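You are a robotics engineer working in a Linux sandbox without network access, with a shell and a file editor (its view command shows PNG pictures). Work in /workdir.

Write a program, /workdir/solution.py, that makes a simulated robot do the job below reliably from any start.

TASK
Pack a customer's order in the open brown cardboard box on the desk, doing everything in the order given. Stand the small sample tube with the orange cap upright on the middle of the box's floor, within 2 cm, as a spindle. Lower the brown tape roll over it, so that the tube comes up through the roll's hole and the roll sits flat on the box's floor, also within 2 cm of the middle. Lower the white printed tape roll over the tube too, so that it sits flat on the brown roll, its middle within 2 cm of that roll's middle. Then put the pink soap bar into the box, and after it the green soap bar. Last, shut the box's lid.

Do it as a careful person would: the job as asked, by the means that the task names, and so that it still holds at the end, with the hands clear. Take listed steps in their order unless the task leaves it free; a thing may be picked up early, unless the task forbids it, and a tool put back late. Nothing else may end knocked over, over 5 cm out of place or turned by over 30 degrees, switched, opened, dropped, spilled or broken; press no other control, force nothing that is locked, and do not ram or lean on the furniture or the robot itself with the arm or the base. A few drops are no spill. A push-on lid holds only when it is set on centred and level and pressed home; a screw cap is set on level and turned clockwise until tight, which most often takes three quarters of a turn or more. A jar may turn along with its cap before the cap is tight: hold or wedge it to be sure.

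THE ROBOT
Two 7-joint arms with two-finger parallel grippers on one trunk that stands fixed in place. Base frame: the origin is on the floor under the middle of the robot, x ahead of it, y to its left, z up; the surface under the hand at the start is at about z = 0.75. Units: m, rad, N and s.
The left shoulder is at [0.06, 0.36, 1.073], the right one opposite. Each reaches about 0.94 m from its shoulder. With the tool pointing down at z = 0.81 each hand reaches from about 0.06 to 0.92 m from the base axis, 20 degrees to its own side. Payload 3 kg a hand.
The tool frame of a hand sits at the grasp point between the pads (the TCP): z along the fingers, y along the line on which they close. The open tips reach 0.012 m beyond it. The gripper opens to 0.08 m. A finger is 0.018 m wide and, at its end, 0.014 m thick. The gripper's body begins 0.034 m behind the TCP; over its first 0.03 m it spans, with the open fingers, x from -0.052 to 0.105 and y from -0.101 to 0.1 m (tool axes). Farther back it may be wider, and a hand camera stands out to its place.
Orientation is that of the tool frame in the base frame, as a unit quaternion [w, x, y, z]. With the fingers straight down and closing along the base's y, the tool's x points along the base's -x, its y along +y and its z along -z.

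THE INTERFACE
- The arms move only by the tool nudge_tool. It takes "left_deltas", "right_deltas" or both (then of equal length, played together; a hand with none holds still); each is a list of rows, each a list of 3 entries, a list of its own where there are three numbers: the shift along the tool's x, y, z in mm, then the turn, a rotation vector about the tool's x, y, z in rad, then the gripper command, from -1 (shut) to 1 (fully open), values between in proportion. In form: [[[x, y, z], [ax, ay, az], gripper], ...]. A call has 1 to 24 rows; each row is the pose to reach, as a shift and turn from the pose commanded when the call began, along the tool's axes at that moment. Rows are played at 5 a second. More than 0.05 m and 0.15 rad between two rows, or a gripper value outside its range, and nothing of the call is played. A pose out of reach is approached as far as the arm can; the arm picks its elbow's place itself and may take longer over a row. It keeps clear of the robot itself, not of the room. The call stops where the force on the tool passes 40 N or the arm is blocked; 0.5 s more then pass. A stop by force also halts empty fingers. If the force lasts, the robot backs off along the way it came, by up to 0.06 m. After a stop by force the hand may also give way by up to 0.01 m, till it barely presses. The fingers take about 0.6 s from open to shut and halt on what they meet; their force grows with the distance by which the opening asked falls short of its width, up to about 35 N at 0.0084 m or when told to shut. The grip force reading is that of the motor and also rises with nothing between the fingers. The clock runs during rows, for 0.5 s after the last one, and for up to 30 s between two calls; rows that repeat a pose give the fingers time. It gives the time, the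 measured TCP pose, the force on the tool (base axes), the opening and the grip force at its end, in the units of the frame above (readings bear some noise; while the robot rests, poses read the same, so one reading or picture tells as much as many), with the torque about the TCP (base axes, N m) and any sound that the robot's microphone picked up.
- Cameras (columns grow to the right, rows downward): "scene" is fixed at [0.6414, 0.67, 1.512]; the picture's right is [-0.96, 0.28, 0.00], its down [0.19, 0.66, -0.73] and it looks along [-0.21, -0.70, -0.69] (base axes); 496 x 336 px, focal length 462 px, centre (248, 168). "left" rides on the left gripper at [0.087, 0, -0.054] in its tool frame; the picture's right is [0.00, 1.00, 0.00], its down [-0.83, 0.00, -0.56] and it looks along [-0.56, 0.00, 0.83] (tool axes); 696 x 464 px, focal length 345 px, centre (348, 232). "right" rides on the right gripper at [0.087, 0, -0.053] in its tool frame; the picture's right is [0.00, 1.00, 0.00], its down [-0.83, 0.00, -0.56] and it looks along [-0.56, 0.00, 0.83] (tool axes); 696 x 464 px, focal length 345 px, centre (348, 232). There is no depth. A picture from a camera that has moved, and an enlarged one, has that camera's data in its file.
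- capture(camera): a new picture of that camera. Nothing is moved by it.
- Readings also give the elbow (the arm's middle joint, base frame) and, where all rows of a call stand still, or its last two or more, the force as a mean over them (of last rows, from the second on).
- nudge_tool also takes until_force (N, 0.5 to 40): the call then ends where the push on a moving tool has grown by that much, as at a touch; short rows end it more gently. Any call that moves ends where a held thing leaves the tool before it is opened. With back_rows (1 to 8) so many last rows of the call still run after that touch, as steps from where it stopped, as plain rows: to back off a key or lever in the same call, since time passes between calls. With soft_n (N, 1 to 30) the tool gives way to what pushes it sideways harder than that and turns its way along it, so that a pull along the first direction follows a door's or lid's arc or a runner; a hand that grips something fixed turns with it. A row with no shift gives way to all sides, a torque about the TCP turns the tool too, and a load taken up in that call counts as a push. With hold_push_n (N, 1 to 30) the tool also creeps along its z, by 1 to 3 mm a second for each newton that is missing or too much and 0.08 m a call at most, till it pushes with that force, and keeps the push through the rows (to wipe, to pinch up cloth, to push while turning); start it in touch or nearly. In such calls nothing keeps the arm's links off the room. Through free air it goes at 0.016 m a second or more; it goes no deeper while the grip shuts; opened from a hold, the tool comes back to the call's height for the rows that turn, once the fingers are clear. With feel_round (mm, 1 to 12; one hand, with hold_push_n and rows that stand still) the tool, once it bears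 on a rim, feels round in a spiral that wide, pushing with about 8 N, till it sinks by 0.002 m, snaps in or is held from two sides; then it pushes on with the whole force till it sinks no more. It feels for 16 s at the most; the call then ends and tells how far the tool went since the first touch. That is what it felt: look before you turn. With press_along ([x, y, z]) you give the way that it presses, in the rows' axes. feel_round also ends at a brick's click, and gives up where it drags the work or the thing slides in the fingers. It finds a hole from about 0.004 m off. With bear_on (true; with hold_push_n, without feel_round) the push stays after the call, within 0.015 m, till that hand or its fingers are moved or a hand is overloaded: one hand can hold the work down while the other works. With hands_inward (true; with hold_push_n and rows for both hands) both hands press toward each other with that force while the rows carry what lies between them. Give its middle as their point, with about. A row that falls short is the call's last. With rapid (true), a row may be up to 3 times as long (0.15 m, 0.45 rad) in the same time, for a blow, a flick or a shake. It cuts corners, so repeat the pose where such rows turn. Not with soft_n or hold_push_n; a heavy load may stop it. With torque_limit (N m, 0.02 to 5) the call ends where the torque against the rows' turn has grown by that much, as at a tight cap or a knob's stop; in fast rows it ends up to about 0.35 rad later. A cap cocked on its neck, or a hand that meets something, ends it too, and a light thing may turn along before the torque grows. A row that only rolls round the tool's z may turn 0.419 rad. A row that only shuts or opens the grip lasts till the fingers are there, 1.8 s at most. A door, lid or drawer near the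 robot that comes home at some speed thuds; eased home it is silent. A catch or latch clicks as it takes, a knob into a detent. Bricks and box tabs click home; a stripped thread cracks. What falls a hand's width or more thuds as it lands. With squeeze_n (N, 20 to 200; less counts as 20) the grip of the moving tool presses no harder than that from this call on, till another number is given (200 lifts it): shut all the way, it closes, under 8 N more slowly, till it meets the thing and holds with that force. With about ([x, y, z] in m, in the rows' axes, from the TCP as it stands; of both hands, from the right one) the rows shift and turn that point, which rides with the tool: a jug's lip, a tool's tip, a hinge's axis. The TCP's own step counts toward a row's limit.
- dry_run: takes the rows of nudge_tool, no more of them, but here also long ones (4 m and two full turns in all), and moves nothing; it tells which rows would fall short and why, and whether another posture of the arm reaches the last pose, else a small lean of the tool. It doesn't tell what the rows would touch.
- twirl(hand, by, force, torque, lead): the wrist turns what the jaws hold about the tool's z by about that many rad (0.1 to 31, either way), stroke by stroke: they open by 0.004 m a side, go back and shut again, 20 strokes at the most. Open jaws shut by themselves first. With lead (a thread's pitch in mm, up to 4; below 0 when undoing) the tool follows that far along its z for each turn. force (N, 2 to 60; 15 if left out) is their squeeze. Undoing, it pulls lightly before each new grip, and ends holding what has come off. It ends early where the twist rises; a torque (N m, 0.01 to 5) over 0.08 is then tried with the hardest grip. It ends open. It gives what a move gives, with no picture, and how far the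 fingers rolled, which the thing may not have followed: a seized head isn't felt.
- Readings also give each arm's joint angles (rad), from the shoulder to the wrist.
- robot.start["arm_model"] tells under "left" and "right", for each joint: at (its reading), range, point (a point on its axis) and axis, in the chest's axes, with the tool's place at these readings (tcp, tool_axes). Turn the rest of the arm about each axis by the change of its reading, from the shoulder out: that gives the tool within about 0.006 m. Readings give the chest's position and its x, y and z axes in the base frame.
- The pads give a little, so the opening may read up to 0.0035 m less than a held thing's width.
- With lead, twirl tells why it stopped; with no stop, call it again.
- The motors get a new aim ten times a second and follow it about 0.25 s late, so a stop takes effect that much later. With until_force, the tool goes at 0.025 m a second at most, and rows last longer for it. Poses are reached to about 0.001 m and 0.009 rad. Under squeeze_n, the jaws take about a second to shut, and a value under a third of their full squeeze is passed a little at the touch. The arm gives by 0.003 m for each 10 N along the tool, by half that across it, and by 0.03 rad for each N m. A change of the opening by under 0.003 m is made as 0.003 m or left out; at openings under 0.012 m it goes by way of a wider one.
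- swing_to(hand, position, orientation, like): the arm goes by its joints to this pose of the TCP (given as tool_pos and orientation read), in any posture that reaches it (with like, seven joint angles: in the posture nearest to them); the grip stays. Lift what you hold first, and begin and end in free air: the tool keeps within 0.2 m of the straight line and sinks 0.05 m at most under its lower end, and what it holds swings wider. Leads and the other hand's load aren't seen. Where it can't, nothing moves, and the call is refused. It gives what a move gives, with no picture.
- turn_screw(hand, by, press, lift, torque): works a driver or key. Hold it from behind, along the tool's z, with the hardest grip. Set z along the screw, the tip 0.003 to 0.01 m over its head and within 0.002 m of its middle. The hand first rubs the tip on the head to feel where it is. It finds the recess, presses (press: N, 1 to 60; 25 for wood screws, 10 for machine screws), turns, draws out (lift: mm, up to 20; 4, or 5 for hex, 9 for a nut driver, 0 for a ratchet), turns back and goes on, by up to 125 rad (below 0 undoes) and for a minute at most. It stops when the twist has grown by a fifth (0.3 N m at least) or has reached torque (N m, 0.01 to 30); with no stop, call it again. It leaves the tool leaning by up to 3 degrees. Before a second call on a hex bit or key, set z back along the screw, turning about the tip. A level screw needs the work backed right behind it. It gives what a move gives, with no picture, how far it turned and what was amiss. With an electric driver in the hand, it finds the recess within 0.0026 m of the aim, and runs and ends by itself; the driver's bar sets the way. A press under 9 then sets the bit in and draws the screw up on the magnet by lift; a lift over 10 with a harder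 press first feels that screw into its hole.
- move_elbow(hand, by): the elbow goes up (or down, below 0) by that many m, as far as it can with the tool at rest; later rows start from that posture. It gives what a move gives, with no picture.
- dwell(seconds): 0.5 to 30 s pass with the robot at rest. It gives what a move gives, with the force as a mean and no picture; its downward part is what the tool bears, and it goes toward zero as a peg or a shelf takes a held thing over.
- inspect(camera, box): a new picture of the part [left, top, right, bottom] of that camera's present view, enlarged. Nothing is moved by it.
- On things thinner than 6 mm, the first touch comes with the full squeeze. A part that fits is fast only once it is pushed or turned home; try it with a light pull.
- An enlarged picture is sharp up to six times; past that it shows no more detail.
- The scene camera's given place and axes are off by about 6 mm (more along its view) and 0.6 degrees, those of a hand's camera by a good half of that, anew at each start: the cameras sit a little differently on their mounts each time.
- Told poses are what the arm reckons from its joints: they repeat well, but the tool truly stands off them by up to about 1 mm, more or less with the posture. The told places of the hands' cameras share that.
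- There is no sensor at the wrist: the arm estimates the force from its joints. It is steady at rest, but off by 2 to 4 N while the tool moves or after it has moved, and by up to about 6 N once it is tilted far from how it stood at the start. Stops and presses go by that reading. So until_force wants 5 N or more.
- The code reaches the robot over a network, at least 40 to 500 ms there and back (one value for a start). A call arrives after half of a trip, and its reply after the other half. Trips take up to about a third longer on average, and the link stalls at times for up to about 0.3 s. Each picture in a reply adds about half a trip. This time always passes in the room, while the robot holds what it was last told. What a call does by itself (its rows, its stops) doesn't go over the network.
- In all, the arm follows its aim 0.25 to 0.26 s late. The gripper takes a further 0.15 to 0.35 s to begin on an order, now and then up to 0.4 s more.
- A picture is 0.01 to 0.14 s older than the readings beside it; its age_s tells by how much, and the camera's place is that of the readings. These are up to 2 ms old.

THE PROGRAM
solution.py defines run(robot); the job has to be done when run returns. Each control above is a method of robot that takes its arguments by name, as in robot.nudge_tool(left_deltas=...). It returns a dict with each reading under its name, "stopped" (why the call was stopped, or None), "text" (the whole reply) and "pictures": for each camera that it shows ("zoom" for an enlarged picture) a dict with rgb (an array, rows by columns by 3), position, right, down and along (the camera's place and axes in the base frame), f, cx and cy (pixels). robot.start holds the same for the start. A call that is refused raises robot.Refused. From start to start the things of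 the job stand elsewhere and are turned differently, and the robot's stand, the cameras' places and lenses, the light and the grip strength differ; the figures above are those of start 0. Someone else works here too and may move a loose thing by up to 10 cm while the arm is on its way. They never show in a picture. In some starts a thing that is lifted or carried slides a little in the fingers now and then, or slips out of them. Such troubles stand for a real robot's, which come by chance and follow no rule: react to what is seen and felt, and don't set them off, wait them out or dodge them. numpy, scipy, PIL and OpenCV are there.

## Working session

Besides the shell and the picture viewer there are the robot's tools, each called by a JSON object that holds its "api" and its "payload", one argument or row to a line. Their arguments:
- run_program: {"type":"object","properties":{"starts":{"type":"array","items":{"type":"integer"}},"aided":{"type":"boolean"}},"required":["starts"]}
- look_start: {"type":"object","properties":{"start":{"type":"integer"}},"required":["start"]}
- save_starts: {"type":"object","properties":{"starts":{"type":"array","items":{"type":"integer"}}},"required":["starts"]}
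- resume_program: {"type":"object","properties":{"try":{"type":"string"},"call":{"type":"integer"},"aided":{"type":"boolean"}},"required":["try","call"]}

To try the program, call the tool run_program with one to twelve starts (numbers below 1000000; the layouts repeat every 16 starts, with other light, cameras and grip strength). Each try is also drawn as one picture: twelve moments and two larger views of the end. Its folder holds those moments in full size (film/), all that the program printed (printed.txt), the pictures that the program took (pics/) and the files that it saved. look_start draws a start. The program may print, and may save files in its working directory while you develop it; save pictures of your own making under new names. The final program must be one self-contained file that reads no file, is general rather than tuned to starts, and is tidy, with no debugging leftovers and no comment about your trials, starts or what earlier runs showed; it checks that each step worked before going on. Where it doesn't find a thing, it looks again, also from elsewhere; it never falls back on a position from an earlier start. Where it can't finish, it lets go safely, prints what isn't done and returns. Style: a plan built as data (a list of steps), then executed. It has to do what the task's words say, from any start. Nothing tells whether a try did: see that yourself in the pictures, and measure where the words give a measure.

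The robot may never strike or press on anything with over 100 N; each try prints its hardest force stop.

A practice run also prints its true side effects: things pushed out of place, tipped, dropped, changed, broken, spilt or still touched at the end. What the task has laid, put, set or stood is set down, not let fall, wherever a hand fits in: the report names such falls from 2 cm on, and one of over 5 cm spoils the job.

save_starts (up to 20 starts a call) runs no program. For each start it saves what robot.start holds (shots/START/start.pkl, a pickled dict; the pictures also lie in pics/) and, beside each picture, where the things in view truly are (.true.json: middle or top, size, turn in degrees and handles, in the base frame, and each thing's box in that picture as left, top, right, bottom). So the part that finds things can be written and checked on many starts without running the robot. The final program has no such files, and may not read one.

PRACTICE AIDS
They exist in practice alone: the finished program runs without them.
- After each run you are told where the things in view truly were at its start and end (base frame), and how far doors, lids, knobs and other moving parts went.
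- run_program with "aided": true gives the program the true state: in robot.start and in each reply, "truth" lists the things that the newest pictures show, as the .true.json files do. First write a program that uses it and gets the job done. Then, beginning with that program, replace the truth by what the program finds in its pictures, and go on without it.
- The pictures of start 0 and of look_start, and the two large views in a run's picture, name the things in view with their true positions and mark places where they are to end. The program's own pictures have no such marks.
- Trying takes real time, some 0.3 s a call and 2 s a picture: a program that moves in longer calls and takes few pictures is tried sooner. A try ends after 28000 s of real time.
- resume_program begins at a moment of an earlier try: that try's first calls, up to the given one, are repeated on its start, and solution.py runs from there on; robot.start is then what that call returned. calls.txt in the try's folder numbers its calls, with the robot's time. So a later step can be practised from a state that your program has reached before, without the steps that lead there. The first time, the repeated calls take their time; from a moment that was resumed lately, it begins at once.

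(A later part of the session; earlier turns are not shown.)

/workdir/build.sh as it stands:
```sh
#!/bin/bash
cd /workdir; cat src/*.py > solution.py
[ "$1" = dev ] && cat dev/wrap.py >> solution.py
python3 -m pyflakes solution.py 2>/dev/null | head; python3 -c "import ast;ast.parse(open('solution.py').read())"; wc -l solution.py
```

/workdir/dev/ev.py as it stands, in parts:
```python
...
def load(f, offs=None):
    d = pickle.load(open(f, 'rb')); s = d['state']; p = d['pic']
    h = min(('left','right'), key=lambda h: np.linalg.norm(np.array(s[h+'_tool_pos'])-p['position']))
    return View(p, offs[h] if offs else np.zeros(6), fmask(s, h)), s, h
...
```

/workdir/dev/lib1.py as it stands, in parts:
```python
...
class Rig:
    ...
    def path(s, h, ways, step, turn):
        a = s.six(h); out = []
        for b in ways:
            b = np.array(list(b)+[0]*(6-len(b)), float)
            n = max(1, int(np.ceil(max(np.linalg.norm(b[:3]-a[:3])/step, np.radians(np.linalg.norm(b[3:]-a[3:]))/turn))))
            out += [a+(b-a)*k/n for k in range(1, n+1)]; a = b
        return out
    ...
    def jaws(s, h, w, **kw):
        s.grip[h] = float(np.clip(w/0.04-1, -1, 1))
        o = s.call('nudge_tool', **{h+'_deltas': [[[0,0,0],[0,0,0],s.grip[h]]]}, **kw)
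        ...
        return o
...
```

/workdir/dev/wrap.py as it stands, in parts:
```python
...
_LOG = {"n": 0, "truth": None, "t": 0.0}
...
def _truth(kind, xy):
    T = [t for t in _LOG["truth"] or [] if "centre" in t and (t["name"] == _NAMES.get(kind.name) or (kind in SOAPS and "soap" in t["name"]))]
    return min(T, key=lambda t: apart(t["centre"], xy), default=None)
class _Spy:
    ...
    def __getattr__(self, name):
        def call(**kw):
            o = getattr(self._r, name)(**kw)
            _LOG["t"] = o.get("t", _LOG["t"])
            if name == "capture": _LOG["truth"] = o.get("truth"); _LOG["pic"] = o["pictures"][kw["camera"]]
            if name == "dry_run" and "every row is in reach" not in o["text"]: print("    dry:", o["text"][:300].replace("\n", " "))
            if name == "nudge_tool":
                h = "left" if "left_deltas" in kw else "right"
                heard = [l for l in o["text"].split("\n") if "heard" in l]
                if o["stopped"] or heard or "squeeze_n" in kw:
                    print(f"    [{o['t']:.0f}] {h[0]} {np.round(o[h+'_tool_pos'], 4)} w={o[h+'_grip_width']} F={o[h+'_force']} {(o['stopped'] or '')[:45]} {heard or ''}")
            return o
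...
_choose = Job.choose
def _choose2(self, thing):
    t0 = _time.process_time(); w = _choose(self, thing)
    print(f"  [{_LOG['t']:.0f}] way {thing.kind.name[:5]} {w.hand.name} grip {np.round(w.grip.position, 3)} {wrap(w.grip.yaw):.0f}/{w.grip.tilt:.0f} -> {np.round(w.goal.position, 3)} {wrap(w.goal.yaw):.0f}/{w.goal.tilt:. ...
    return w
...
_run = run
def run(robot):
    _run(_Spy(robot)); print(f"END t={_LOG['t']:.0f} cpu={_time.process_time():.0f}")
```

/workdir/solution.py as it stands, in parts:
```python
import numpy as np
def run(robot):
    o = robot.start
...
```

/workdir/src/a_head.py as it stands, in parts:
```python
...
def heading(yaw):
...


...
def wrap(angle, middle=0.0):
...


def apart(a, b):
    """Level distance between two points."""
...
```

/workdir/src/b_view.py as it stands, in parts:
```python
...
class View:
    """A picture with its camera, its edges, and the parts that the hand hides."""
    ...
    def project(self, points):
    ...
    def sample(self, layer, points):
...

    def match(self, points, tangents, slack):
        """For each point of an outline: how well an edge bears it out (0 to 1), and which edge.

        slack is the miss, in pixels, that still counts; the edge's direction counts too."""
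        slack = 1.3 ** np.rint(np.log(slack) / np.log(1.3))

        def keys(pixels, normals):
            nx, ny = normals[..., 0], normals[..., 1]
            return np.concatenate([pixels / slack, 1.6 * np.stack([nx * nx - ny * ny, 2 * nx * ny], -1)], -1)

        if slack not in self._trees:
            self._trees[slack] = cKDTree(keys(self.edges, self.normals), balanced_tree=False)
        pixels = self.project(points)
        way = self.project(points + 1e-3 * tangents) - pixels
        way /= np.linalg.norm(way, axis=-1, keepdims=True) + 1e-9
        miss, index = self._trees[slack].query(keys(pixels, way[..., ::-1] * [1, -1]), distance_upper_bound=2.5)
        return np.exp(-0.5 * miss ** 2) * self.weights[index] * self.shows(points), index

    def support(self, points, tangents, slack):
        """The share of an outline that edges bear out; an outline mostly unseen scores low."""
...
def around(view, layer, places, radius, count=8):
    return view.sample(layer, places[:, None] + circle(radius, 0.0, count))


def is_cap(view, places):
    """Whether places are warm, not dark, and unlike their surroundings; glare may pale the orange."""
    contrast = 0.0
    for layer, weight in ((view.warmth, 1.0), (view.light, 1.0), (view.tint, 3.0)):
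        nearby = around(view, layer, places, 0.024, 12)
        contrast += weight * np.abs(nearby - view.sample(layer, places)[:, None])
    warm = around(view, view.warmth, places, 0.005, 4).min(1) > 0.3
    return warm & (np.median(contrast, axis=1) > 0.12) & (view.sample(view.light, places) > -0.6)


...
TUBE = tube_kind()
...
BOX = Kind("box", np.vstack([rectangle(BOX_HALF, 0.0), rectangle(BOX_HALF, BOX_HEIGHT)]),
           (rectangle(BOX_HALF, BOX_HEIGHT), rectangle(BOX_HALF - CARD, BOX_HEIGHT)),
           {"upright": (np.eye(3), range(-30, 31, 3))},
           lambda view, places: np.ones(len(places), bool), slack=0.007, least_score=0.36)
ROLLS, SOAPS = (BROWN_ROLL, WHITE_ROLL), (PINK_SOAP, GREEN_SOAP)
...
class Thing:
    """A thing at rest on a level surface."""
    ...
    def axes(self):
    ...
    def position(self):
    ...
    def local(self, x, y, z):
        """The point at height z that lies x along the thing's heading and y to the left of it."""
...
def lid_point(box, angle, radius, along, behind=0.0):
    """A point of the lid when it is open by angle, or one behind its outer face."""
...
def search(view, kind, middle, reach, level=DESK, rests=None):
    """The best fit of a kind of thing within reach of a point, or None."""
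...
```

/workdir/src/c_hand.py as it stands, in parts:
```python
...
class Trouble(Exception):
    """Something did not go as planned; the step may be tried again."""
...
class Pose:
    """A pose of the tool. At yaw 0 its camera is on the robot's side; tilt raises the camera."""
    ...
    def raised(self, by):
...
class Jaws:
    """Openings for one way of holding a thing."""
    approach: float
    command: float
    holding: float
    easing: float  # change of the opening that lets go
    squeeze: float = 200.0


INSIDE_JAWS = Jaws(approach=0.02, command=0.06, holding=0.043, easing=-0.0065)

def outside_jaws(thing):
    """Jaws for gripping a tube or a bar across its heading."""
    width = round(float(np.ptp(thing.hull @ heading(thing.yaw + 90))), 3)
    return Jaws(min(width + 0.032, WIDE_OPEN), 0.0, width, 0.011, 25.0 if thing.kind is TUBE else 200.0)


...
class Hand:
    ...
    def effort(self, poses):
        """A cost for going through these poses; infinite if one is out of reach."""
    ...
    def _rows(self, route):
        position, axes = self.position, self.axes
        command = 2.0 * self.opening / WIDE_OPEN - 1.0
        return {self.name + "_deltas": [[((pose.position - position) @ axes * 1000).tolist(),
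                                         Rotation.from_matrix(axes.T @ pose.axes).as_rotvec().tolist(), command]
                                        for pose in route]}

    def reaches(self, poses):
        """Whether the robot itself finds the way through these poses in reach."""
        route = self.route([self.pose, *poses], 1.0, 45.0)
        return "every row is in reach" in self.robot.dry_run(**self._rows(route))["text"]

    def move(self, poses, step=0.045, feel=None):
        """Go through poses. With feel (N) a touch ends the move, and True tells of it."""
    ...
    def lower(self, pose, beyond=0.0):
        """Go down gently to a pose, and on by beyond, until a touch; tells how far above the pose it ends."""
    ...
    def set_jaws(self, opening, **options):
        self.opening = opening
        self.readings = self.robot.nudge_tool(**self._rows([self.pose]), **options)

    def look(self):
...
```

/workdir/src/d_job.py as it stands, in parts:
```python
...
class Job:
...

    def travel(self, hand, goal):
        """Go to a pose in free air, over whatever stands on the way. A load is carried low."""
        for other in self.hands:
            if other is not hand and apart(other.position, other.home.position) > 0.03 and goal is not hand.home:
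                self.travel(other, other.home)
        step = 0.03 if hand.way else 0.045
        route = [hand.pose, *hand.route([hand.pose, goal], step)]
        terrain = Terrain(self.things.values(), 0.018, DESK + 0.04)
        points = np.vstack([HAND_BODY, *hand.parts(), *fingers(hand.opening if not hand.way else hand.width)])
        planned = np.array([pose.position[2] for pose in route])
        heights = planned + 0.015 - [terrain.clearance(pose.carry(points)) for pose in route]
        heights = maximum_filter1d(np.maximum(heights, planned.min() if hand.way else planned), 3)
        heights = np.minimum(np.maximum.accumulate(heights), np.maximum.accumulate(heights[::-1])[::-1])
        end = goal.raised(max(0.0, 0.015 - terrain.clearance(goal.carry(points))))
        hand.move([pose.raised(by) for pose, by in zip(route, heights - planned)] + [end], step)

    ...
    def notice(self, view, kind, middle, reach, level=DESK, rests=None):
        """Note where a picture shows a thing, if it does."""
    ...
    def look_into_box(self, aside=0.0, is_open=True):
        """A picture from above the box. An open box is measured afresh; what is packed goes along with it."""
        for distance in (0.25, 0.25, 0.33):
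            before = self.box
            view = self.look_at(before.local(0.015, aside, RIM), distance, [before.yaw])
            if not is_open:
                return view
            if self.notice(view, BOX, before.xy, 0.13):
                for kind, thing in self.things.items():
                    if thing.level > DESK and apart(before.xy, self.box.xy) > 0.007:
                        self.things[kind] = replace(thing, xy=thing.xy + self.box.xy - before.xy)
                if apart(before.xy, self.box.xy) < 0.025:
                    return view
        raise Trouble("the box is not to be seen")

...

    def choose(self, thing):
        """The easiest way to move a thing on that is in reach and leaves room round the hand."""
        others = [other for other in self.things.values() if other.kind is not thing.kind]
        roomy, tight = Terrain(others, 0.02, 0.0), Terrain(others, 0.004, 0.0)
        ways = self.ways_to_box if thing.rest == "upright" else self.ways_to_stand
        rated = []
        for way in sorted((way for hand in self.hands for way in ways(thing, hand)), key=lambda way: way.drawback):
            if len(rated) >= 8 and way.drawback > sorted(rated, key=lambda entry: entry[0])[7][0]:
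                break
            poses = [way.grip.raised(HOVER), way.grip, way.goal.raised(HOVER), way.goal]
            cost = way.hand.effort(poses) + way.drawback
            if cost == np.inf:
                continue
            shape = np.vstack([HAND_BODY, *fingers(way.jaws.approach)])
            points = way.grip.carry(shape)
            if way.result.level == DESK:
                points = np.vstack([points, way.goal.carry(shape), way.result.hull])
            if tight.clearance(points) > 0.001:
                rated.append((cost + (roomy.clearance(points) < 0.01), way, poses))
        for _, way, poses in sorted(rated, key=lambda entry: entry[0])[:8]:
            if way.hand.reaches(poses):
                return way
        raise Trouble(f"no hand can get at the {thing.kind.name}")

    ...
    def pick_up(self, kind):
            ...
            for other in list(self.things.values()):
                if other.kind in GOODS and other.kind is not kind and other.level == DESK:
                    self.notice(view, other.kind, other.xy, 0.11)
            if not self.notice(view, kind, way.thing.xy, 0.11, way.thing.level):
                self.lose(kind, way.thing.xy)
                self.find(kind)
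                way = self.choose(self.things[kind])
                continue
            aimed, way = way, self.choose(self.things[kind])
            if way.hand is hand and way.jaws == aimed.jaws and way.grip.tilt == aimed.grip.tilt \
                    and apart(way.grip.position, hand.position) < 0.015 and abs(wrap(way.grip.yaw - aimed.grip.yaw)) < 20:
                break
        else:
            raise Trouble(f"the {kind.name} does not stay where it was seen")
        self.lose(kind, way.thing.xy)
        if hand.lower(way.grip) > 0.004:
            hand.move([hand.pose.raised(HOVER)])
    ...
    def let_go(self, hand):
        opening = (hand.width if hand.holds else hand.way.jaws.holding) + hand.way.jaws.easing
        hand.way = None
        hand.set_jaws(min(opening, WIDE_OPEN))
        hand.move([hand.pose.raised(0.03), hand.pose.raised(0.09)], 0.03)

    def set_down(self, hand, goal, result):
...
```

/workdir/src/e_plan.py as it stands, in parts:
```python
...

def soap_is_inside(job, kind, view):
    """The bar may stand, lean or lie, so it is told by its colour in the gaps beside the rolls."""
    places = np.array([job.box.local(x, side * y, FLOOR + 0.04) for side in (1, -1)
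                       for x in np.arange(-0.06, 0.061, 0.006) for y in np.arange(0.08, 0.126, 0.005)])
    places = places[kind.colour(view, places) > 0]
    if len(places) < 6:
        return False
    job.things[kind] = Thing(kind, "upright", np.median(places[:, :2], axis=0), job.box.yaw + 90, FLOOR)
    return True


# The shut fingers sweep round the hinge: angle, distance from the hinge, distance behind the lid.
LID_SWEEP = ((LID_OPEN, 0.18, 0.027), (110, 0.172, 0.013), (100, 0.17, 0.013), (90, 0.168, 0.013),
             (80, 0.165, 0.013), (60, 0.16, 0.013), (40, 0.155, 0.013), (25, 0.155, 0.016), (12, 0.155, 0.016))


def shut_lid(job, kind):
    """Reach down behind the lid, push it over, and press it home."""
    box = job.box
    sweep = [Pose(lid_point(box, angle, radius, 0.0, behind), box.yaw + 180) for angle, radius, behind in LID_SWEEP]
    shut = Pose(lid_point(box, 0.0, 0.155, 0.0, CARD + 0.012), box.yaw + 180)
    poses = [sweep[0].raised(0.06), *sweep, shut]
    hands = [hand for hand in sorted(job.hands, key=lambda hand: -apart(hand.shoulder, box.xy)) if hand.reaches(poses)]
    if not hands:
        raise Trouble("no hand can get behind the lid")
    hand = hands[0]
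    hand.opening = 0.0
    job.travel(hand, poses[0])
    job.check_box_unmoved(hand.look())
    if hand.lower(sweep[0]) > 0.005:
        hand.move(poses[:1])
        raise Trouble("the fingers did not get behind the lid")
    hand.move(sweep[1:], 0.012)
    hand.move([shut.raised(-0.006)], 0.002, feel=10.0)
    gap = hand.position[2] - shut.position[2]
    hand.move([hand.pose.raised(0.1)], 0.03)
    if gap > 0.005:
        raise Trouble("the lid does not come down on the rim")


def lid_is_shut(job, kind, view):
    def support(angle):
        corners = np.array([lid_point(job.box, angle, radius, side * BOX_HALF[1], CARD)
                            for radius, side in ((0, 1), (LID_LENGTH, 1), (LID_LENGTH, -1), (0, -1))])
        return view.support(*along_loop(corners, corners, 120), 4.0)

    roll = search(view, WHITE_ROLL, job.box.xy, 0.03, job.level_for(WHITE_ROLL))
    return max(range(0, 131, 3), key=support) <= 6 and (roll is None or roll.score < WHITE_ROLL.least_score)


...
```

View /tmp/z.png

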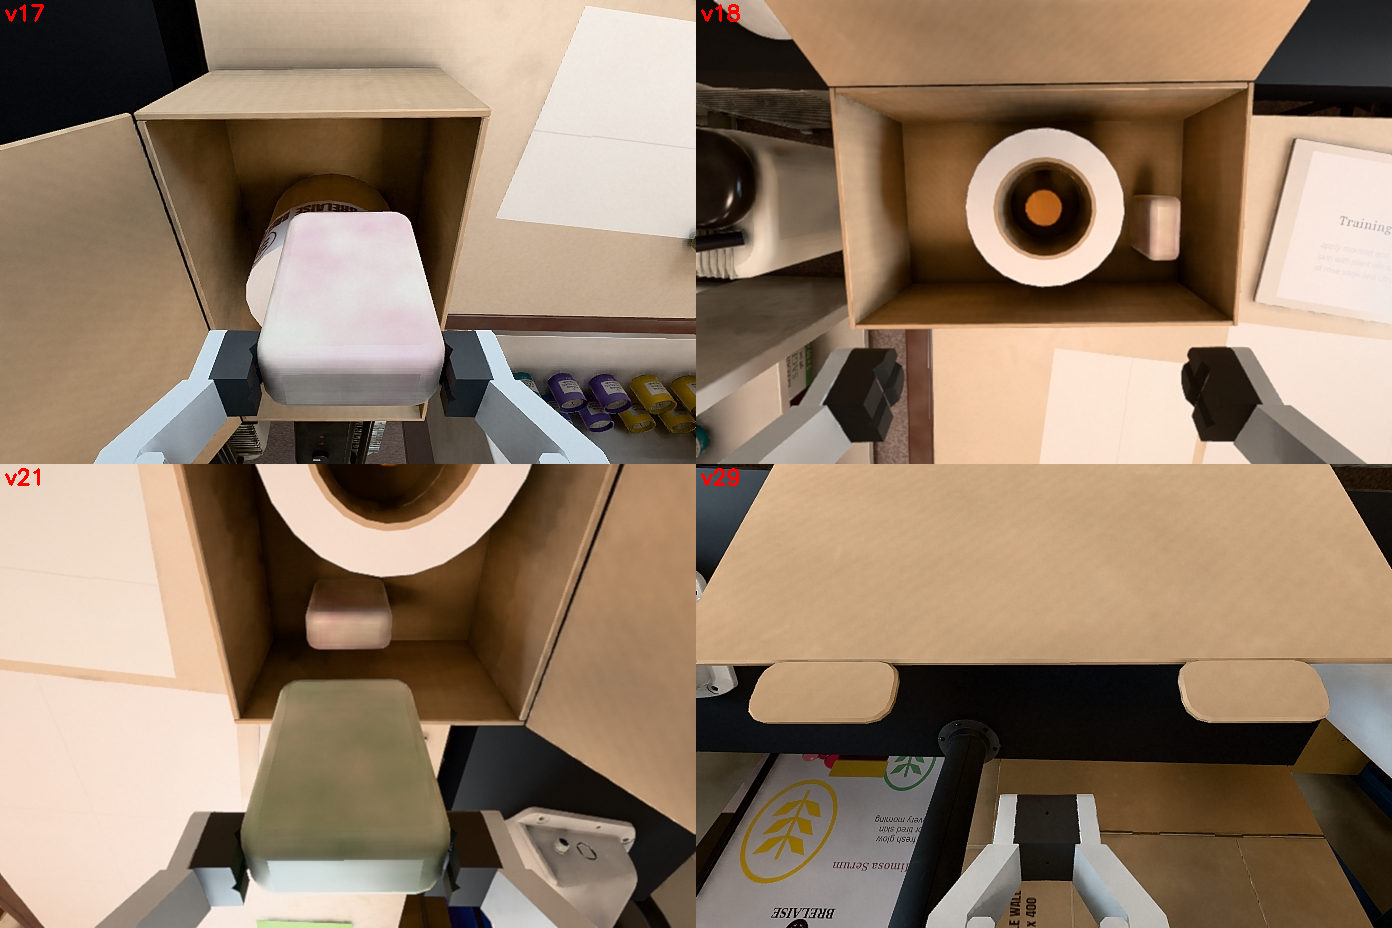

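```bash
cd /workdir && ./build.sh >/dev/null && cat dev/ev.py | head -40; cat > /tmp/t.py <<'EOF'
import sys; sys.path.insert(0,'/workdir'); 
import pickle, numpy as np, cv2
from solution import *
ims=[]
for n in (14,18,22,30):
    d=pickle.load(open(f'/workdir/runs/009_start33/v{n:03d}.pkl','rb'))
    v=View(d['pic'],d['offset'],d['hidden'])
    box=search(v,BOX,(0.287,-0.097),0.02)
    for side in (1,-1):
        end=box.local(0.018,side*0.098,FLOOR+0.076)
        print(n,side,'warm %.2f tint %.3f light %.2f'%tuple(v.sample(l,end) for l in (v.warmth,v.tint,v.light)))
        for kind in SOAPS:
            f=search(v,kind,end,0.05,FLOOR)
            print('   ',kind.name, None if f is None else (f.rest, np.round(f.xy,3), round(f.yaw), round(f.score,2)))
    ims.append(np.hstack([np.clip(v.warmth*160,0,255), np.clip(v.tint*500+128,0,255)]).astype(np.uint8))
cv2.imwrite('/tmp/z.png',np.vstack(ims[1::2]))
EOF
python3 /tmp/t.py
```

```text
import pickle, glob, sys, time, os
exec(''.join(open(f).read() for f in sorted(glob.glob('/workdir/src/*.py'))))
np.set_printoptions(precision=1, suppress=True, linewidth=200)
def q2R(q): return Rotation.from_quat([q[1], q[2], q[3], q[0]]).as_matrix()
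def fmask(s, h):
    p, R, w = np.array(s[h+'_tool_pos']), q2R(s[h+'_orientation']), s[h+'_grip_width']/2
    out = []
    for side in (1, -1):
        out.append(np.array([[x, side*(w+y), z] for x in (-0.0105, 0.0105) for y, z in ((0, 0.012), (0.015, 0.012), (0.026, -0.02), (0.026, -0.034), (0, -0.034))]) @ R.T + p)
    return out
def load(f, offs=None):
    d = pickle.load(open(f, 'rb')); s = d['state']; p = d['pic']
    h = min(('left','right'), key=lambda h: np.linalg.norm(np.array(s[h+'_tool_pos'])-p['position']))
    return View(p, offs[h] if offs else np.zeros(6), fmask(s, h)), s, h
def truth(s, kind):
    T = [t for t in s['truth'] if 'centre' in t]
    n = {'tube':'emulsion sample tube','brown tape roll':'brown tape roll','white tape roll':'printed tape roll','box':'toner box'}.get(kind.name)
    if n: r = [t for t in T if t['name']==n]
    else:
        r = [t for t in T if 'soap' in t['name']]; r = [r[0 if kind is PINK_SOAP else 1]] if len(r)==2 else [t for t in r if (t['centre'][1]>0.03)==(kind is PINK_SOAP)]
    return r[0] if r else None
def draw(view, things, name):
    im = cv2.resize(view.told['rgb'][..., ::-1], None, fx=2, fy=2)
    for e in view.edges[::2]: im[int(e[1]*2+1)%im.shape[0], int(e[0]*2+1)%im.shape[1]] = (255, 100, 0)
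    for t in things:
        if t is None: continue
        P, T = t.outline(view, 72); w, _ = view.match(P, T, 1.3)
        for q, a in zip(view.project(P), w): cv2.circle(im, (int(q[0]*2+1), int(q[1]*2+1)), 2, (0, 255, 0) if a > 0.4 else (0, 0, 255), -1)
    cv2.imwrite(name, im)
def desc(f, s, kind):
    t = truth(s, kind)
    if f is None: return 'None'
    if t is None: return f'{f.rest} s={f.score:.2f} (no truth)'
    dy = (f.yaw-(t['yaw']-(90 if kind is BOX else 0))+90) % 180-90
    return f"{f.rest[:3]} s={f.score:.2f} {(f.xy-t['centre'][:2])*1000}" + (f' {dy:.1f}' if kind in (BOX, PINK_SOAP, GREEN_SOAP) else '')
14 1 warm 0.92 tint -0.124 light -0.63
    pink soap bar ('lying', array([0.274, 0.007]), 183, np.float32(0.27))
    green soap bar None
14 -1 warm 0.97 tint -0.141 light -0.58
    pink soap bar ('lying', array([ 0.287, -0.2  ]), 3, np.float32(0.28))
    green soap bar ('lying', array([ 0.267, -0.201]), 3, np.float32(0.18))
18 1 warm 0.37 tint 0.060 light 0.19
    pink soap bar ('upright', array([0.302, 0.003]), 93, np.float32(0.63))
    green soap bar None
18 -1 warm 0.99 tint -0.079 light -0.53
    pink soap bar ('lying', array([ 0.286, -0.201]), 3, np.float32(0.25))
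    green soap bar ('upright', array([ 0.273, -0.186]), 87, np.float32(0.22))
22 1 warm 0.26 tint 0.034 light 0.07
    pink soap bar ('upright', array([0.302, 0.002]), 92, np.float32(0.59))
    green soap bar None
22 -1 warm 1.00 tint -0.159 light -0.61
    pink soap bar ('lying', array([ 0.276, -0.196]), 171, np.float32(0.23))
    green soap bar ('upright', array([ 0.276, -0.183]), 84, np.float32(0.25))
30 1 warm 0.37 tint 0.060 light 0.18
    pink soap bar ('upright', array([0.303, 0.003]), 93, np.float32(0.62))
    green soap bar None
30 -1 warm 0.99 tint -0.082 light -0.54
    pink soap bar ('lying', array([ 0.284, -0.201]), 3, np.float32(0.3))
    green soap bar ('lying', array([ 0.308, -0.199]), 2, np.float32(0.16))
```

View /tmp/z.png

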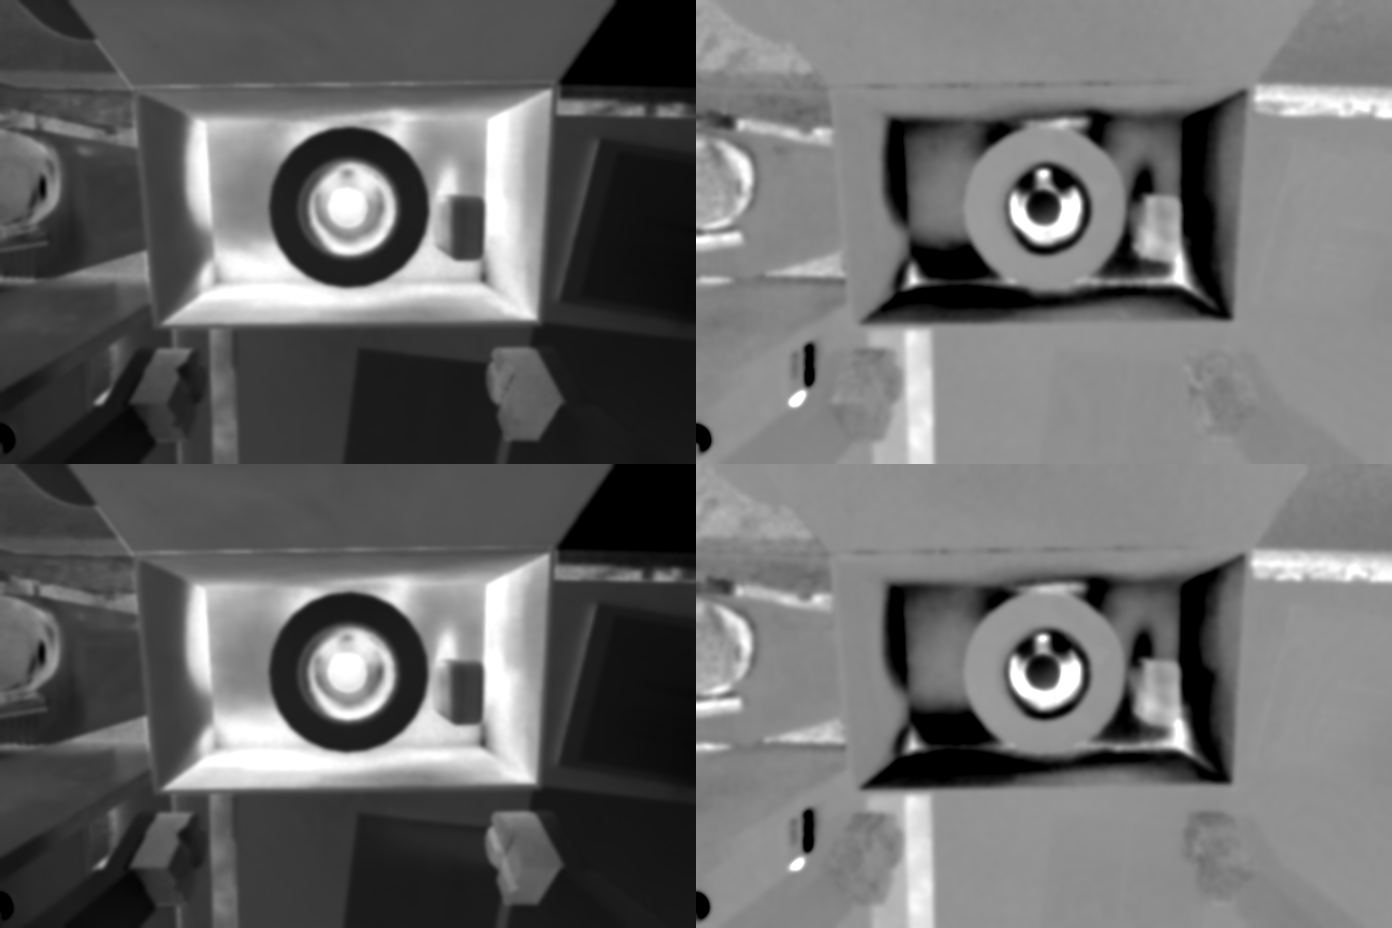

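```bash
cd /workdir && python3 - <<'EOF'
import re
def sub(path, old, new):
    s = open(path).read()
    assert s.count(old) == 1, (path, old[:60], s.count(old))
    open(path, 'w').write(s.replace(old, new))
C, D, E = 'src/c_hand.py', 'src/d_job.py', 'src/e_plan.py'
sub(C, '''    easing: float  # change of the opening that lets go
''', '''    release: float
''')
sub(C, 'holding=0.043, easing=-0.0065)', 'holding=0.043, release=0.0345)')
sub(C, 'Jaws(min(width + 0.032, WIDE_OPEN), 0.0, width, 0.011, 25.0 if thing.kind is TUBE else 200.0)',
       'Jaws(min(width + 0.032, WIDE_OPEN), 0.0, width, width + 0.011, 25.0 if thing.kind is TUBE else 200.0)')
sub(C, '''        position, axes = self.position, self.axes
        command = 2.0 * self.opening / WIDE_OPEN - 1.0
        return {self.name + "_deltas": [[((pose.position - position) @ axes * 1000).tolist(),
                                         Rotation.from_matrix(axes.T @ pose.axes).as_rotvec().tolist(), command]
                                        for pose in route]}
''', '''        position, axes = self.position, self.axes
        rows, last = [], np.zeros(3)
        for pose in route:
            rotation = Rotation.from_matrix(axes.T @ pose.axes).as_rotvec()
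            if np.linalg.norm(rotation - last) > np.pi:  # go on past half a turn, not back round
                rotation *= 1.0 - 2.0 * np.pi / np.linalg.norm(rotation)
            shift, last = (pose.position - position) @ axes * 1000, rotation
            rows.append([shift.tolist(), rotation.tolist(), 2.0 * self.opening / WIDE_OPEN - 1.0])
        return {self.name + "_deltas": rows}
''')
sub(C, '''        self.opening = opening
        self.readings = self.robot.nudge_tool(**self._rows([self.pose]), **options)
''', '''        """Open or shut the fingers, and wait until they are there or have met something."""
        self.opening, before = opening, np.inf
        for _ in range(5):
            self.readings = self.robot.nudge_tool(**self._rows([self.pose]), **options)
            if abs(self.width - opening) < 0.0015 or abs(self.width - before) < 0.001:
                return
            before = self.width
''')
sub(D, '''    def travel(self, hand, goal):
        """Go to a pose in free air, over whatever stands on the way. A load is carried low."""
        for other in self.hands:
            if other is not hand and apart(other.position, other.home.position) > 0.03 and goal is not hand.home:
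                self.travel(other, other.home)
''', '''    def make_room(self, hand):
        for other in self.hands:
            if other is not hand and apart(other.position, other.home.position) > 0.03:
                self.travel(other, other.home)

    def can_reach(self, hand, poses):
        self.make_room(hand)
        return hand.reaches(poses)

    def travel(self, hand, goal):
        """Go to a pose in free air, over whatever stands on the way. A load is carried low."""
        if goal is not hand.home:
            self.make_room(hand)
''')
sub(D, '''            if not is_open:
                return view
            if self.notice(view, BOX, before.xy, 0.13):
''', '''            if self.notice(view, BOX, before.xy, 0.13):
''')
sub(D, '''                    return view
        raise Trouble("the box is not to be seen")
''', '''                    return view
            elif not is_open:
                return view
        raise Trouble("the box is not to be seen")
''')
sub(D, '"""A picture from above the box. An open box is measured afresh; what is packed goes along with it."""',
       '"""A picture from above the box, which is measured afresh; what is packed goes along with it."""')
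sub(D, '    def choose(self, thing):', '    def choose(self, thing, favourite=None):')
sub(D, 'cost = way.hand.effort(poses) + way.drawback', 'cost = way.hand.effort(poses) + way.drawback + 0.7 * (favourite not in (None, way.hand))')
sub(D, 'if way.hand.reaches(poses):', 'if self.can_reach(way.hand, poses):')
sub(D, 'aimed, way = way, self.choose(self.things[kind])', 'aimed, way = way, self.choose(self.things[kind], hand)')
sub(D, '''        opening = (hand.width if hand.holds else hand.way.jaws.holding) + hand.way.jaws.easing
        hand.way = None
        hand.set_jaws(min(opening, WIDE_OPEN))
        hand.move([hand.pose.raised(0.03), hand.pose.raised(0.09)], 0.03)
''', '''        """Ease the fingers and draw them up. A roll that clings to them is set down once more."""
        jaws, low, hand.way = hand.way.jaws, hand.pose, None
        for narrower in (0.0, 0.003, 0.006):
            hand.set_jaws(jaws.release - narrower)
            hand.move([low.raised(0.022)], 0.011)
            if jaws is not INSIDE_JAWS:
                break
            hand.set_jaws(jaws.command)
            if hand.width > jaws.command - 0.006:
                break
            hand.lower(low)
        hand.move([low.raised(0.09)], 0.03)
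''')
s = open(E).read()
a, b = s.index('def soap_is_inside'), s.index('# The shut fingers sweep')
s = s[:a] + '''def soap_is_inside(job, kind, view):
    """The bar may stand, lean or lie, so it is told as a new pale patch on the card beside the rolls."""
    if kind in job.things and job.things[kind].level != FLOOR:
        return False
    places = np.array([job.box.local(x, side * y, FLOOR + 0.03) for side in (1, -1)
                       for x in np.arange(-0.06, 0.061, 0.005) for y in np.arange(0.07, 0.131, 0.005)])
    for thing in job.things.values():
        if thing.kind not in (BOX, kind):
            places = places[~view.covers(thing.hull, places, 6)]
    warmth = view.sample(view.warmth, places)
    pale = places[warmth < 0.66 * np.median(warmth)]
    if len(pale) < 25:
        return False
    bar = Thing(kind, "upright", np.median(pale[:, :2], axis=0), job.box.yaw + 90, FLOOR)
    fit = search(view, replace(kind, colour=any_colour), bar.xy, 0.03, FLOOR)
    job.things[kind] = replace(fit, kind=kind) if fit and fit.score > kind.least_score else bar
    return True


''' + s[b:]
a, b = s.index('def shut_lid'), s.index('def lid_is_shut')
s = s[:a] + '''def go_over_lid(job):
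    """Bring a hand to above the lid's free edge; gives it and the poses that sweep the lid shut."""
    box = job.box
    sweep = [Pose(lid_point(box, angle, radius, 0.0, behind), box.yaw + 180) for angle, radius, behind in LID_SWEEP]
    for hand in sorted(job.hands, key=lambda hand: -apart(hand.shoulder, box.xy)):
        if job.can_reach(hand, [sweep[0].raised(0.06), *sweep]):
            hand.opening = 0.0
            job.travel(hand, sweep[0].raised(0.06))
            return hand, sweep
    raise Trouble("no hand can get behind the lid")


def shut_lid(job, kind):
    """Reach down behind the lid, push it over, and press it home."""
    hand, sweep = go_over_lid(job)
    edge = np.array([lid_point(job.box, LID_OPEN, LID_LENGTH, along) for along in np.linspace(-0.05, 0.05, 20)])
    if hand.look().support(edge, heading(job.box.yaw + 90), 12.0) < 0.4:
        job.look_into_box(is_open=False)
        hand, sweep = go_over_lid(job)
    if hand.lower(sweep[0]) > 0.005:
        hand.move([sweep[0].raised(0.06)])
        raise Trouble("the fingers did not get behind the lid")
    hand.move(sweep[1:-1], 0.012)
    hand.move([sweep[-1].raised(-0.006)], 0.002, feel=10.0)
    gap = hand.position[2] - sweep[-1].position[2]
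    hand.move([hand.pose.raised(0.1)], 0.03)
    if gap > 0.005:
        raise Trouble("the lid does not come down on the rim")


''' + s[b:]
s = s.replace('(12, 0.155, 0.016))', '(12, 0.155, 0.016),\n             (0, 0.155, 0.016))')
open(E, 'w').write(s)
B = 'src/b_view.py'
sub(B, '''    def match(self, points''', '''    def covers(self, hull, points, margin):
        """Which of the points lie behind a convex thing, or within margin pixels of its outline."""
        outline = cv2.convexHull(self.project(hull).astype(np.float32))
        return np.array([cv2.pointPolygonTest(outline, pixel, True) > -margin
                         for pixel in self.project(points).tolist()], bool)

    def match(self, points''')
sub(B, '''def is_cap(view''', '''def any_colour(view, places):
    return np.ones(len(places), bool)


def is_cap(view''')
sub(B, 'lambda view, places: np.ones(len(places), bool), slack', 'any_colour, slack')
W = 'dev/wrap.py'
sub(W, 'def _choose2(self, thing):', 'def _choose2(self, thing, *a):')
sub(W, '_choose(self, thing)', '_choose(self, thing, *a)')
sub(W, '''    _run(_Spy(robot)); print(f"END t={_LOG['t']:.0f} cpu={_time.process_time():.0f}")''',
'''    import io, contextlib
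    buf = io.StringIO()
    try:
        with contextlib.redirect_stdout(buf): _run(_Spy(robot))
    finally:
        open("log.txt", "w").write(buf.getvalue())
        print("\\n".join(l for l in buf.getvalue().split("\\n") if l and l[0] != " " and not l.startswith("Done")))
        print(f"END done={buf.getvalue().count('Done:')} t={_LOG['t']:.0f} cpu={_time.process_time():.0f}")''')
sub(W, '''or "squeeze_n" in kw:''', '''or len(kw[h + "_deltas"]) == 1:''')
sub(W, '''(kind in SOAPS and "soap"''', '''("soap" in kind.name and "soap"''')
EOF
./build.sh dev
```

```text
1170 solution.py
```

{"api": "run_program", "payload": {
  "starts": [33,36,34,35],
  "aided": true
}}

```text
start 33: the program ran to its end; ended at 350 s after 157 calls; force stops 0; side effects: none; picture: runs/011_start33/film.png
truly, at the start (base frame, m): emulsion sample tube middle [0.486, 0.077, 0.788], turned -59.0 degrees; brown tape roll middle [0.527, -0.077, 0.774], turned 46.0 degrees; printed tape roll middle [0.523, 0.227, 0.774], turned -76.0 degrees; unstamped soap bar middle [0.675, 0.102, 0.762], turned -152.0 degrees; toner box middle [0.288, -0.098, 0.806], turned 92.0 degrees; unstamped soap bar middle [0.679, -0.086, 0.762], turned -2.0 degrees; toner box lid middle [0.157, -0.102, 0.94], turned to 120.0 degrees (shut 0.0, open 130.0)
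truly, at the end (base frame, m): toner box middle [0.288, -0.098, 0.806], turned 92.0 degrees; toner box lid middle [0.293, -0.098, 0.865], turned to -0.0 degrees (shut 0.0, open 130.0); large white wrapping sheet middle [0.622, 0.455, 0.75], its own corners [[0.766, 0.07, 0.75], [0.837, 0.806, 0.75], [0.478, 0.841, 0.751], [0.407, 0.104, 0.75]], 100% lying open
truly, parts that move: toner box lid turns from 0 (shut) to 130 (open) degrees: 120 at the start, -0 to 120.1 on the way, -0 at the end

END done=6 t=350 cpu=47

start 36: the program ran to its end; ended at 540 s after 240 calls; force stops 0; side effects: none; picture: runs/011_start36/film.png
truly, at the start (base frame, m): emulsion sample tube middle [0.559, 0.042, 0.788], turned 135.0 degrees; brown tape roll middle [0.535, -0.092, 0.774], turned 72.0 degrees; printed tape roll middle [0.533, 0.176, 0.774], turned -78.0 degrees; unstamped soap bar middle [0.731, 0.146, 0.762], turned 168.0 degrees; toner box middle [0.349, -0.142, 0.806], turned 93.0 degrees; unstamped soap bar middle [0.712, -0.11, 0.762], turned 73.0 degrees; toner box lid middle [0.218, -0.148, 0.94], turned to 120.0 degrees (shut 0.0, open 130.0)
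truly, at the end (base frame, m): toner box middle [0.353, -0.145, 0.806], turned 94.0 degrees; toner box lid middle [0.357, -0.144, 0.865], turned to -0.0 degrees (shut 0.0, open 130.0); large white wrapping sheet middle [0.622, 0.455, 0.75], its own corners [[0.766, 0.069, 0.75], [0.836, 0.806, 0.75], [0.478, 0.84, 0.751], [0.407, 0.104, 0.75]], 100% lying open
truly, parts that move: toner box lid turns from 0 (shut) to 130 (open) degrees: 120 at the start, -0 to 125.1 on the way, -0 at the end
Trouble with 'put the pink soap bar into the box': the pink soap bar is not to be seen.
END done=6 t=540 cpu=90

start 34: the program ran to its end; ended at 365 s after 158 calls; force stops 0; side effects: none; picture: runs/011_start34/film.png
truly, at the start (base frame, m): emulsion sample tube middle [0.457, 0.075, 0.788], turned 124.0 degrees; toner box top [0.288, -0.098, 0.754], turned 92.0 degrees; brown tape roll middle [0.629, -0.08, 0.774], turned 2.0 degrees; printed tape roll middle [0.496, 0.195, 0.774], turned 176.0 degrees; unstamped soap bar middle [0.729, 0.145, 0.762], turned 2.0 degrees; toner box middle [0.288, -0.098, 0.806], turned 92.0 degrees; unstamped soap bar middle [0.745, -0.089, 0.762], turned 112.0 degrees; toner box lid middle [0.157, -0.102, 0.94], turned to 120.0 degrees (shut 0.0, open 130.0)
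truly, at the end (base frame, m): toner box middle [0.288, -0.098, 0.806], turned 92.0 degrees; toner box lid middle [0.293, -0.098, 0.865], turned to -0.0 degrees (shut 0.0, open 130.0); large white wrapping sheet middle [0.622, 0.455, 0.75], its own corners [[0.766, 0.07, 0.75], [0.837, 0.806, 0.75], [0.478, 0.841, 0.751], [0.407, 0.104, 0.75]], 100% lying open
truly, parts that move: toner box lid turns from 0 (shut) to 130 (open) degrees: 120 at the start, -0 to 120.1 on the way, -0 at the end; top desk pedestal drawer slides from 0 (shut) to 425 (open) mm: 0 at the start, 0 to 0 on the way, 0 at the end

END done=6 t=364 cpu=45

start 35: the program ran to its end; ended at 400 s after 198 calls; force stops 0; side effects: none; picture: runs/011_start35/film.png
truly, at the start (base frame, m): emulsion sample tube middle [0.623, 0.071, 0.788], turned -80.0 degrees; brown tape roll middle [0.508, -0.048, 0.774], turned 173.0 degrees; printed tape roll middle [0.516, 0.296, 0.774], turned -20.0 degrees; unstamped soap bar middle [0.722, 0.086, 0.762], turned 122.0 degrees; toner box middle [0.313, -0.032, 0.806], turned 90.0 degrees; unstamped soap bar middle [0.701, -0.094, 0.762], turned 179.0 degrees; toner box lid middle [0.182, -0.032, 0.94], turned to 120.0 degrees (shut 0.0, open 130.0)
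truly, at the end (base frame, m): toner box middle [0.313, -0.032, 0.806], turned 90.0 degrees; toner box lid middle [0.318, -0.032, 0.865], turned to -0.0 degrees (shut 0.0, open 130.0); large white wrapping sheet middle [0.622, 0.455, 0.75], its own corners [[0.766, 0.07, 0.75], [0.836, 0.806, 0.75], [0.478, 0.841, 0.751], [0.407, 0.104, 0.75]], 100% lying open
truly, parts that move: toner box lid turns from 0 (shut) to 130 (open) degrees: 120 at the start, -0 to 120.1 on the way, -0 at the end
Trouble with 'put the green soap bar into the box': the green soap bar slipped out of the fingers.
END done=6 t=400 cpu=55
```

```bash
cd /workdir && ls runs/011_start36 | head; sed -n '/way pink/,$p' runs/011_start36/log.txt | cut -c1-200
```

```text
calls.txt
film
film.png
log.txt
pics
printed.txt
solution.py
v001.pkl
v002.pkl
v003.pkl
  [168] way pink  left grip [0.705 0.15  0.768] 168/42 -> [0.532 0.176 0.814] -180/-48 cpu 0.3
    v15 pink  lyi s=0.54 [0.732 0.146] yaw 168 err [1.1 0.5] z [0.75, 0.774] tilt 0
  [178] way pink  left grip [0.707 0.152 0.768] 168/42 -> [0.532 0.176 0.814] -180/-48 cpu 0.2
    [188] l [0.7066 0.152  0.7678] w=0.052 F=[2.1, -3.4, 0.3]  
    [189] l [0.7066 0.152  0.7679] w=0.052 F=[2.1, -3.4, 0.3]  
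    [199] l [0.5321 0.1755 0.8139] w=0.052 F=[2.5, 1.7, -0.2] stopped in row 6 (left hand): the force on th 
    [201] l [0.5321 0.1755 0.8139] w=0.0629 F=[1.7, 2.6, -0.7]  
  [203] way pink  left grip [0.532 0.176 0.823] -180/0 -> [ 0.361 -0.043  0.827] -87/0 cpu 0.0
    v16 green none
    v17 pink  none
    v17 pink  on  s=0.29 [0.392 0.259] yaw 82 err [-134.2   83.7] z [0.75, 0.826] tilt 90
    v18 pink  none
    v18 pink  lyi s=0.41 [0.804 0.14 ] yaw 89 err [ 92.3 249.9] z [0.75, 0.774] tilt 0
    v19 pink  none
    v19 pink  lyi s=0.31 [ 0.804 -0.135] yaw 89 err [ 92.4 -24.9] z [0.75, 0.774] tilt 0
    v20 pink  lyi s=0.17 [ 0.396 -0.109] yaw 86 err [-130.  -283.9] z [0.75, 0.826] tilt 90
    v20 pink  upr s=0.25 [ 0.417 -0.018] yaw 8 err [-109.1 -193.1] z [0.75, 0.826] tilt 90
    v21 pink  none
    v21 pink  lyi s=0.31 [0.355 0.168] yaw 82 err [-170.6   -7.2] z [0.75, 0.826] tilt 90
    v22 pink  none
    v22 pink  upr s=0.77 [0.527 0.176] yaw -1 err [1.  0.9] z [0.75, 0.826] tilt 90
  [232] way pink  left grip [0.527 0.176 0.823] 179/0 -> [ 0.361 -0.043  0.827] -87/0 cpu 0.0
    v23 green none
    v24 pink  none
    v24 pink  on  s=0.26 [0.392 0.258] yaw 82 err [-134.4   83.4] z [0.75, 0.826] tilt 90
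    v25 pink  none
    v25 pink  lyi s=0.36 [0.804 0.14 ] yaw 89 err [ 92.4 250. ] z [0.75, 0.774] tilt 0
    v26 pink  none
    v26 pink  lyi s=0.33 [ 0.804 -0.135] yaw 89 err [ 92.4 -25.3] z [0.75, 0.774] tilt 0
    v27 pink  lyi s=0.19 [ 0.4   -0.111] yaw 87 err [-312.    -0.9] z [0.75, 0.774] tilt 0
    v27 pink  on  s=0.38 [ 0.419 -0.03 ] yaw 94 err [-107.4 -205.4] z [0.75, 0.826] tilt 90
    v28 pink  none
    v28 pink  upr s=0.73 [0.527 0.175] yaw 179 err [0.9 0.5] z [0.75, 0.826] tilt 90
  [258] way pink  left grip [0.527 0.175 0.823] 179/0 -> [ 0.361 -0.043  0.827] -87/0 cpu 0.0
    v29 green none
    v30 pink  none
    v30 pink  on  s=0.32 [0.379 0.242] yaw 82 err [-147.4   67.4] z [0.75, 0.826] tilt 90
    v31 pink  none
    v31 pink  lyi s=0.36 [0.804 0.14 ] yaw 89 err [ 92.4 250. ] z [0.75, 0.774] tilt 0
    v32 pink  none
    v32 pink  lyi s=0.35 [ 0.804 -0.135] yaw 89 err [ 92.3 -24.9] z [0.75, 0.774] tilt 0
    v33 pink  lyi s=0.16 [ 0.4   -0.113] yaw 98 err [-312.3   -2.6] z [0.75, 0.774] tilt 0
    v33 pink  upr s=0.25 [ 0.417 -0.018] yaw 8 err [-108.9 -193.3] z [0.75, 0.826] tilt 90
    v34 pink  none
    v34 pink  on  s=0.31 [0.529 0.173] yaw 87 err [ 2.7 -1.8] z [0.75, 0.826] tilt 90
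    v35 pink  none
    v35 pink  on  s=0.35 [0.394 0.252] yaw 82 err [-131.5   77. ] z [0.75, 0.826] tilt 90
    v36 pink  none
    v36 pink  lyi s=0.26 [0.813 0.141] yaw -0 err [100.5 250.8] z [0.75, 0.774] tilt 0
    v37 pink  none
    v37 pink  upr s=0.37 [0.484 0.449] yaw 175 err [-41.9 273.9] z [0.75, 0.826] tilt 90
    v38 pink  none
    v38 pink  upr s=0.19 [0.299 0.416] yaw 137 err [-226.8  241.4] z [0.75, 0.826] tilt 90
    v39 pink  none
    v39 pink  lyi s=0.25 [0.262 0.2  ] yaw 82 err [-263.8   25. ] z [0.75, 0.826] tilt 90
    v40 pink  lyi s=0.37 [ 0.321 -0.084] yaw 3 err [-205.5 -258.9] z [0.75, 0.826] tilt 90
    v40 pink  lyi s=0.23 [ 0.328 -0.037] yaw 16 err [-198.4 -212. ] z [0.75, 0.826] tilt 90
Trouble with 'put the pink soap bar into the box': the pink soap bar is not to be seen.
    v41 box upr s=0.69 [ 0.348 -0.142] yaw 3 err [-1.2 -0. ] z [0.75, 0.863] tilt 0
    v42 box upr s=0.70 [ 0.348 -0.142] yaw 3 err [-1.2  0.3] z [0.75, 0.863] tilt 0
    v43 pink  none
    v43 pink  upr s=0.67 [0.525 0.175] yaw -0 err [-0.5  0.1] z [0.75, 0.826] tilt 90
  [325] way pink  left grip [0.525 0.175 0.823] -0/0 -> [ 0.361 -0.043  0.827] -87/0 cpu 0.0
    v44 pink  upr s=0.70 [0.526 0.175] yaw 0 err [-0.1 -0.2] z [0.75, 0.826] tilt 90
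  [329] way pink  left grip [0.526 0.175 0.823] 0/0 -> [ 0.361 -0.043  0.827] -87/0 cpu 0.0
    [338] l [0.526  0.1741 0.8238] w=0.0517 F=[3.1, -3.4, 0.0]  
    [339] l [0.526  0.1741 0.8238] w=0.0517 F=[3.0, -3.4, -0.1]  
    v45 box upr s=0.75 [ 0.348 -0.141] yaw 3 err [-1.3  1.4] z [0.75, 0.863] tilt 0
    [355] l [ 0.361  -0.0432  0.8301] w=0.0626 F=[0.7, -1.1, 0.5]  
    v46 box upr s=0.64 [ 0.349 -0.141] yaw 3 err [0.5 1. ] z [0.75, 0.863] tilt 0
    v46 pink  upr s=0.63 [ 0.362 -0.043] yaw 92 err [ 0.2 -0.1] z [0.754, 0.83] tilt 90
Done: put the pink soap bar into the box.
  [365] way green right grip [ 0.719 -0.084  0.768] 74/-15 -> [0.581 0.055 0.768] 30/-15 cpu 0.3
    v47 green lyi s=0.46 [ 0.712 -0.109] yaw 73 err [-0.1  0.5] z [0.75, 0.774] tilt 0
  [371] way green right grip [ 0.719 -0.085  0.768] 73/-15 -> [0.581 0.055 0.768] 30/-15 cpu 0.3
    [380] r [ 0.7188 -0.0842  0.7683] w=0.052 F=[1.0, -1.6, 0.1]  
    [381] r [ 0.7188 -0.0842  0.7683] w=0.052 F=[0.9, -1.6, 0.1]  
    [390] r [0.5819 0.0546 0.7682] w=0.052 F=[0.7, -0.8, 0.3] stopped in row 6 (right hand): the force on t 
    [392] r [0.5818 0.0545 0.7682] w=0.0632 F=[0.6, -0.9, 0.3]  
  [399] way green left grip [0.581 0.055 0.768] 30/42 -> [0.532 0.176 0.814] 0/-48 cpu 0.2
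    v48 green lyi s=0.65 [0.557 0.04 ] yaw 30 err [-0.5 -0.6] z [0.75, 0.774] tilt 0
  [404] way green left grip [0.58  0.054 0.768] 30/42 -> [0.532 0.176 0.814] 0/-48 cpu 0.2
    [413] l [0.5801 0.0535 0.7681] w=0.052 F=[1.6, 1.2, -1.5]  
    [414] l [0.5801 0.0537 0.7684] w=0.052 F=[1.8, 0.8, -0.3]  
    [424] l [0.5325 0.1759 0.8145] w=0.052 F=[2.2, -4.4, 1.2] stopped in row 6 (left hand): the force on th 
    [426] l [0.5324 0.1758 0.8146] w=0.0629 F=[2.4, -5.0, 0.6]  
  [429] way green left grip [0.532 0.176 0.823] 0/0 -> [ 0.372 -0.238  0.827] -87/0 cpu 0.0
    v49 green upr s=0.68 [0.538 0.175] yaw 180 err [-0.3 -0.8] z [0.75, 0.826] tilt 90
  [432] way green left grip [0.538 0.175 0.823] 0/0 -> [ 0.372 -0.238  0.827] -87/0 cpu 0.0
    [440] l [0.5375 0.1745 0.8233] w=0.0513 F=[2.0, -1.0, 0.7]  
    [442] l [0.5375 0.1745 0.8233] w=0.0513 F=[2.0, -1.0, 0.7]  
    v50 box upr s=0.56 [ 0.353 -0.144] yaw 3 err [-0.4  1.2] z [0.75, 0.863] tilt 0
    [460] l [ 0.3718 -0.2376  0.8304] w=0.0626 F=[2.4, -0.8, 1.2]  
    v51 box upr s=0.67 [ 0.354 -0.144] yaw 4 err [1.1 0.6] z [0.75, 0.863] tilt 0
    v51 green upr s=0.62 [ 0.373 -0.238] yaw 94 err [1.1 0.5] z [0.754, 0.83] tilt 90
Done: put the green soap bar into the box.
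    v53 box upr s=0.63 [ 0.354 -0.145] yaw 4 err [0.8 0.4] z [0.75, 0.863] tilt 0
    [523] l [ 0.4221 -0.1397  0.8793] w=0.0 F=[0.7, -1.5, 1.1] stopped in row 20 (left hand): the force on t ['heard: thud']
    v54 box upr s=0.33 [ 0.354 -0.143] yaw 4 err [0.5 1.7] z [0.75, 0.863] tilt 0
    v54 white none
Done: shut the lid.
```

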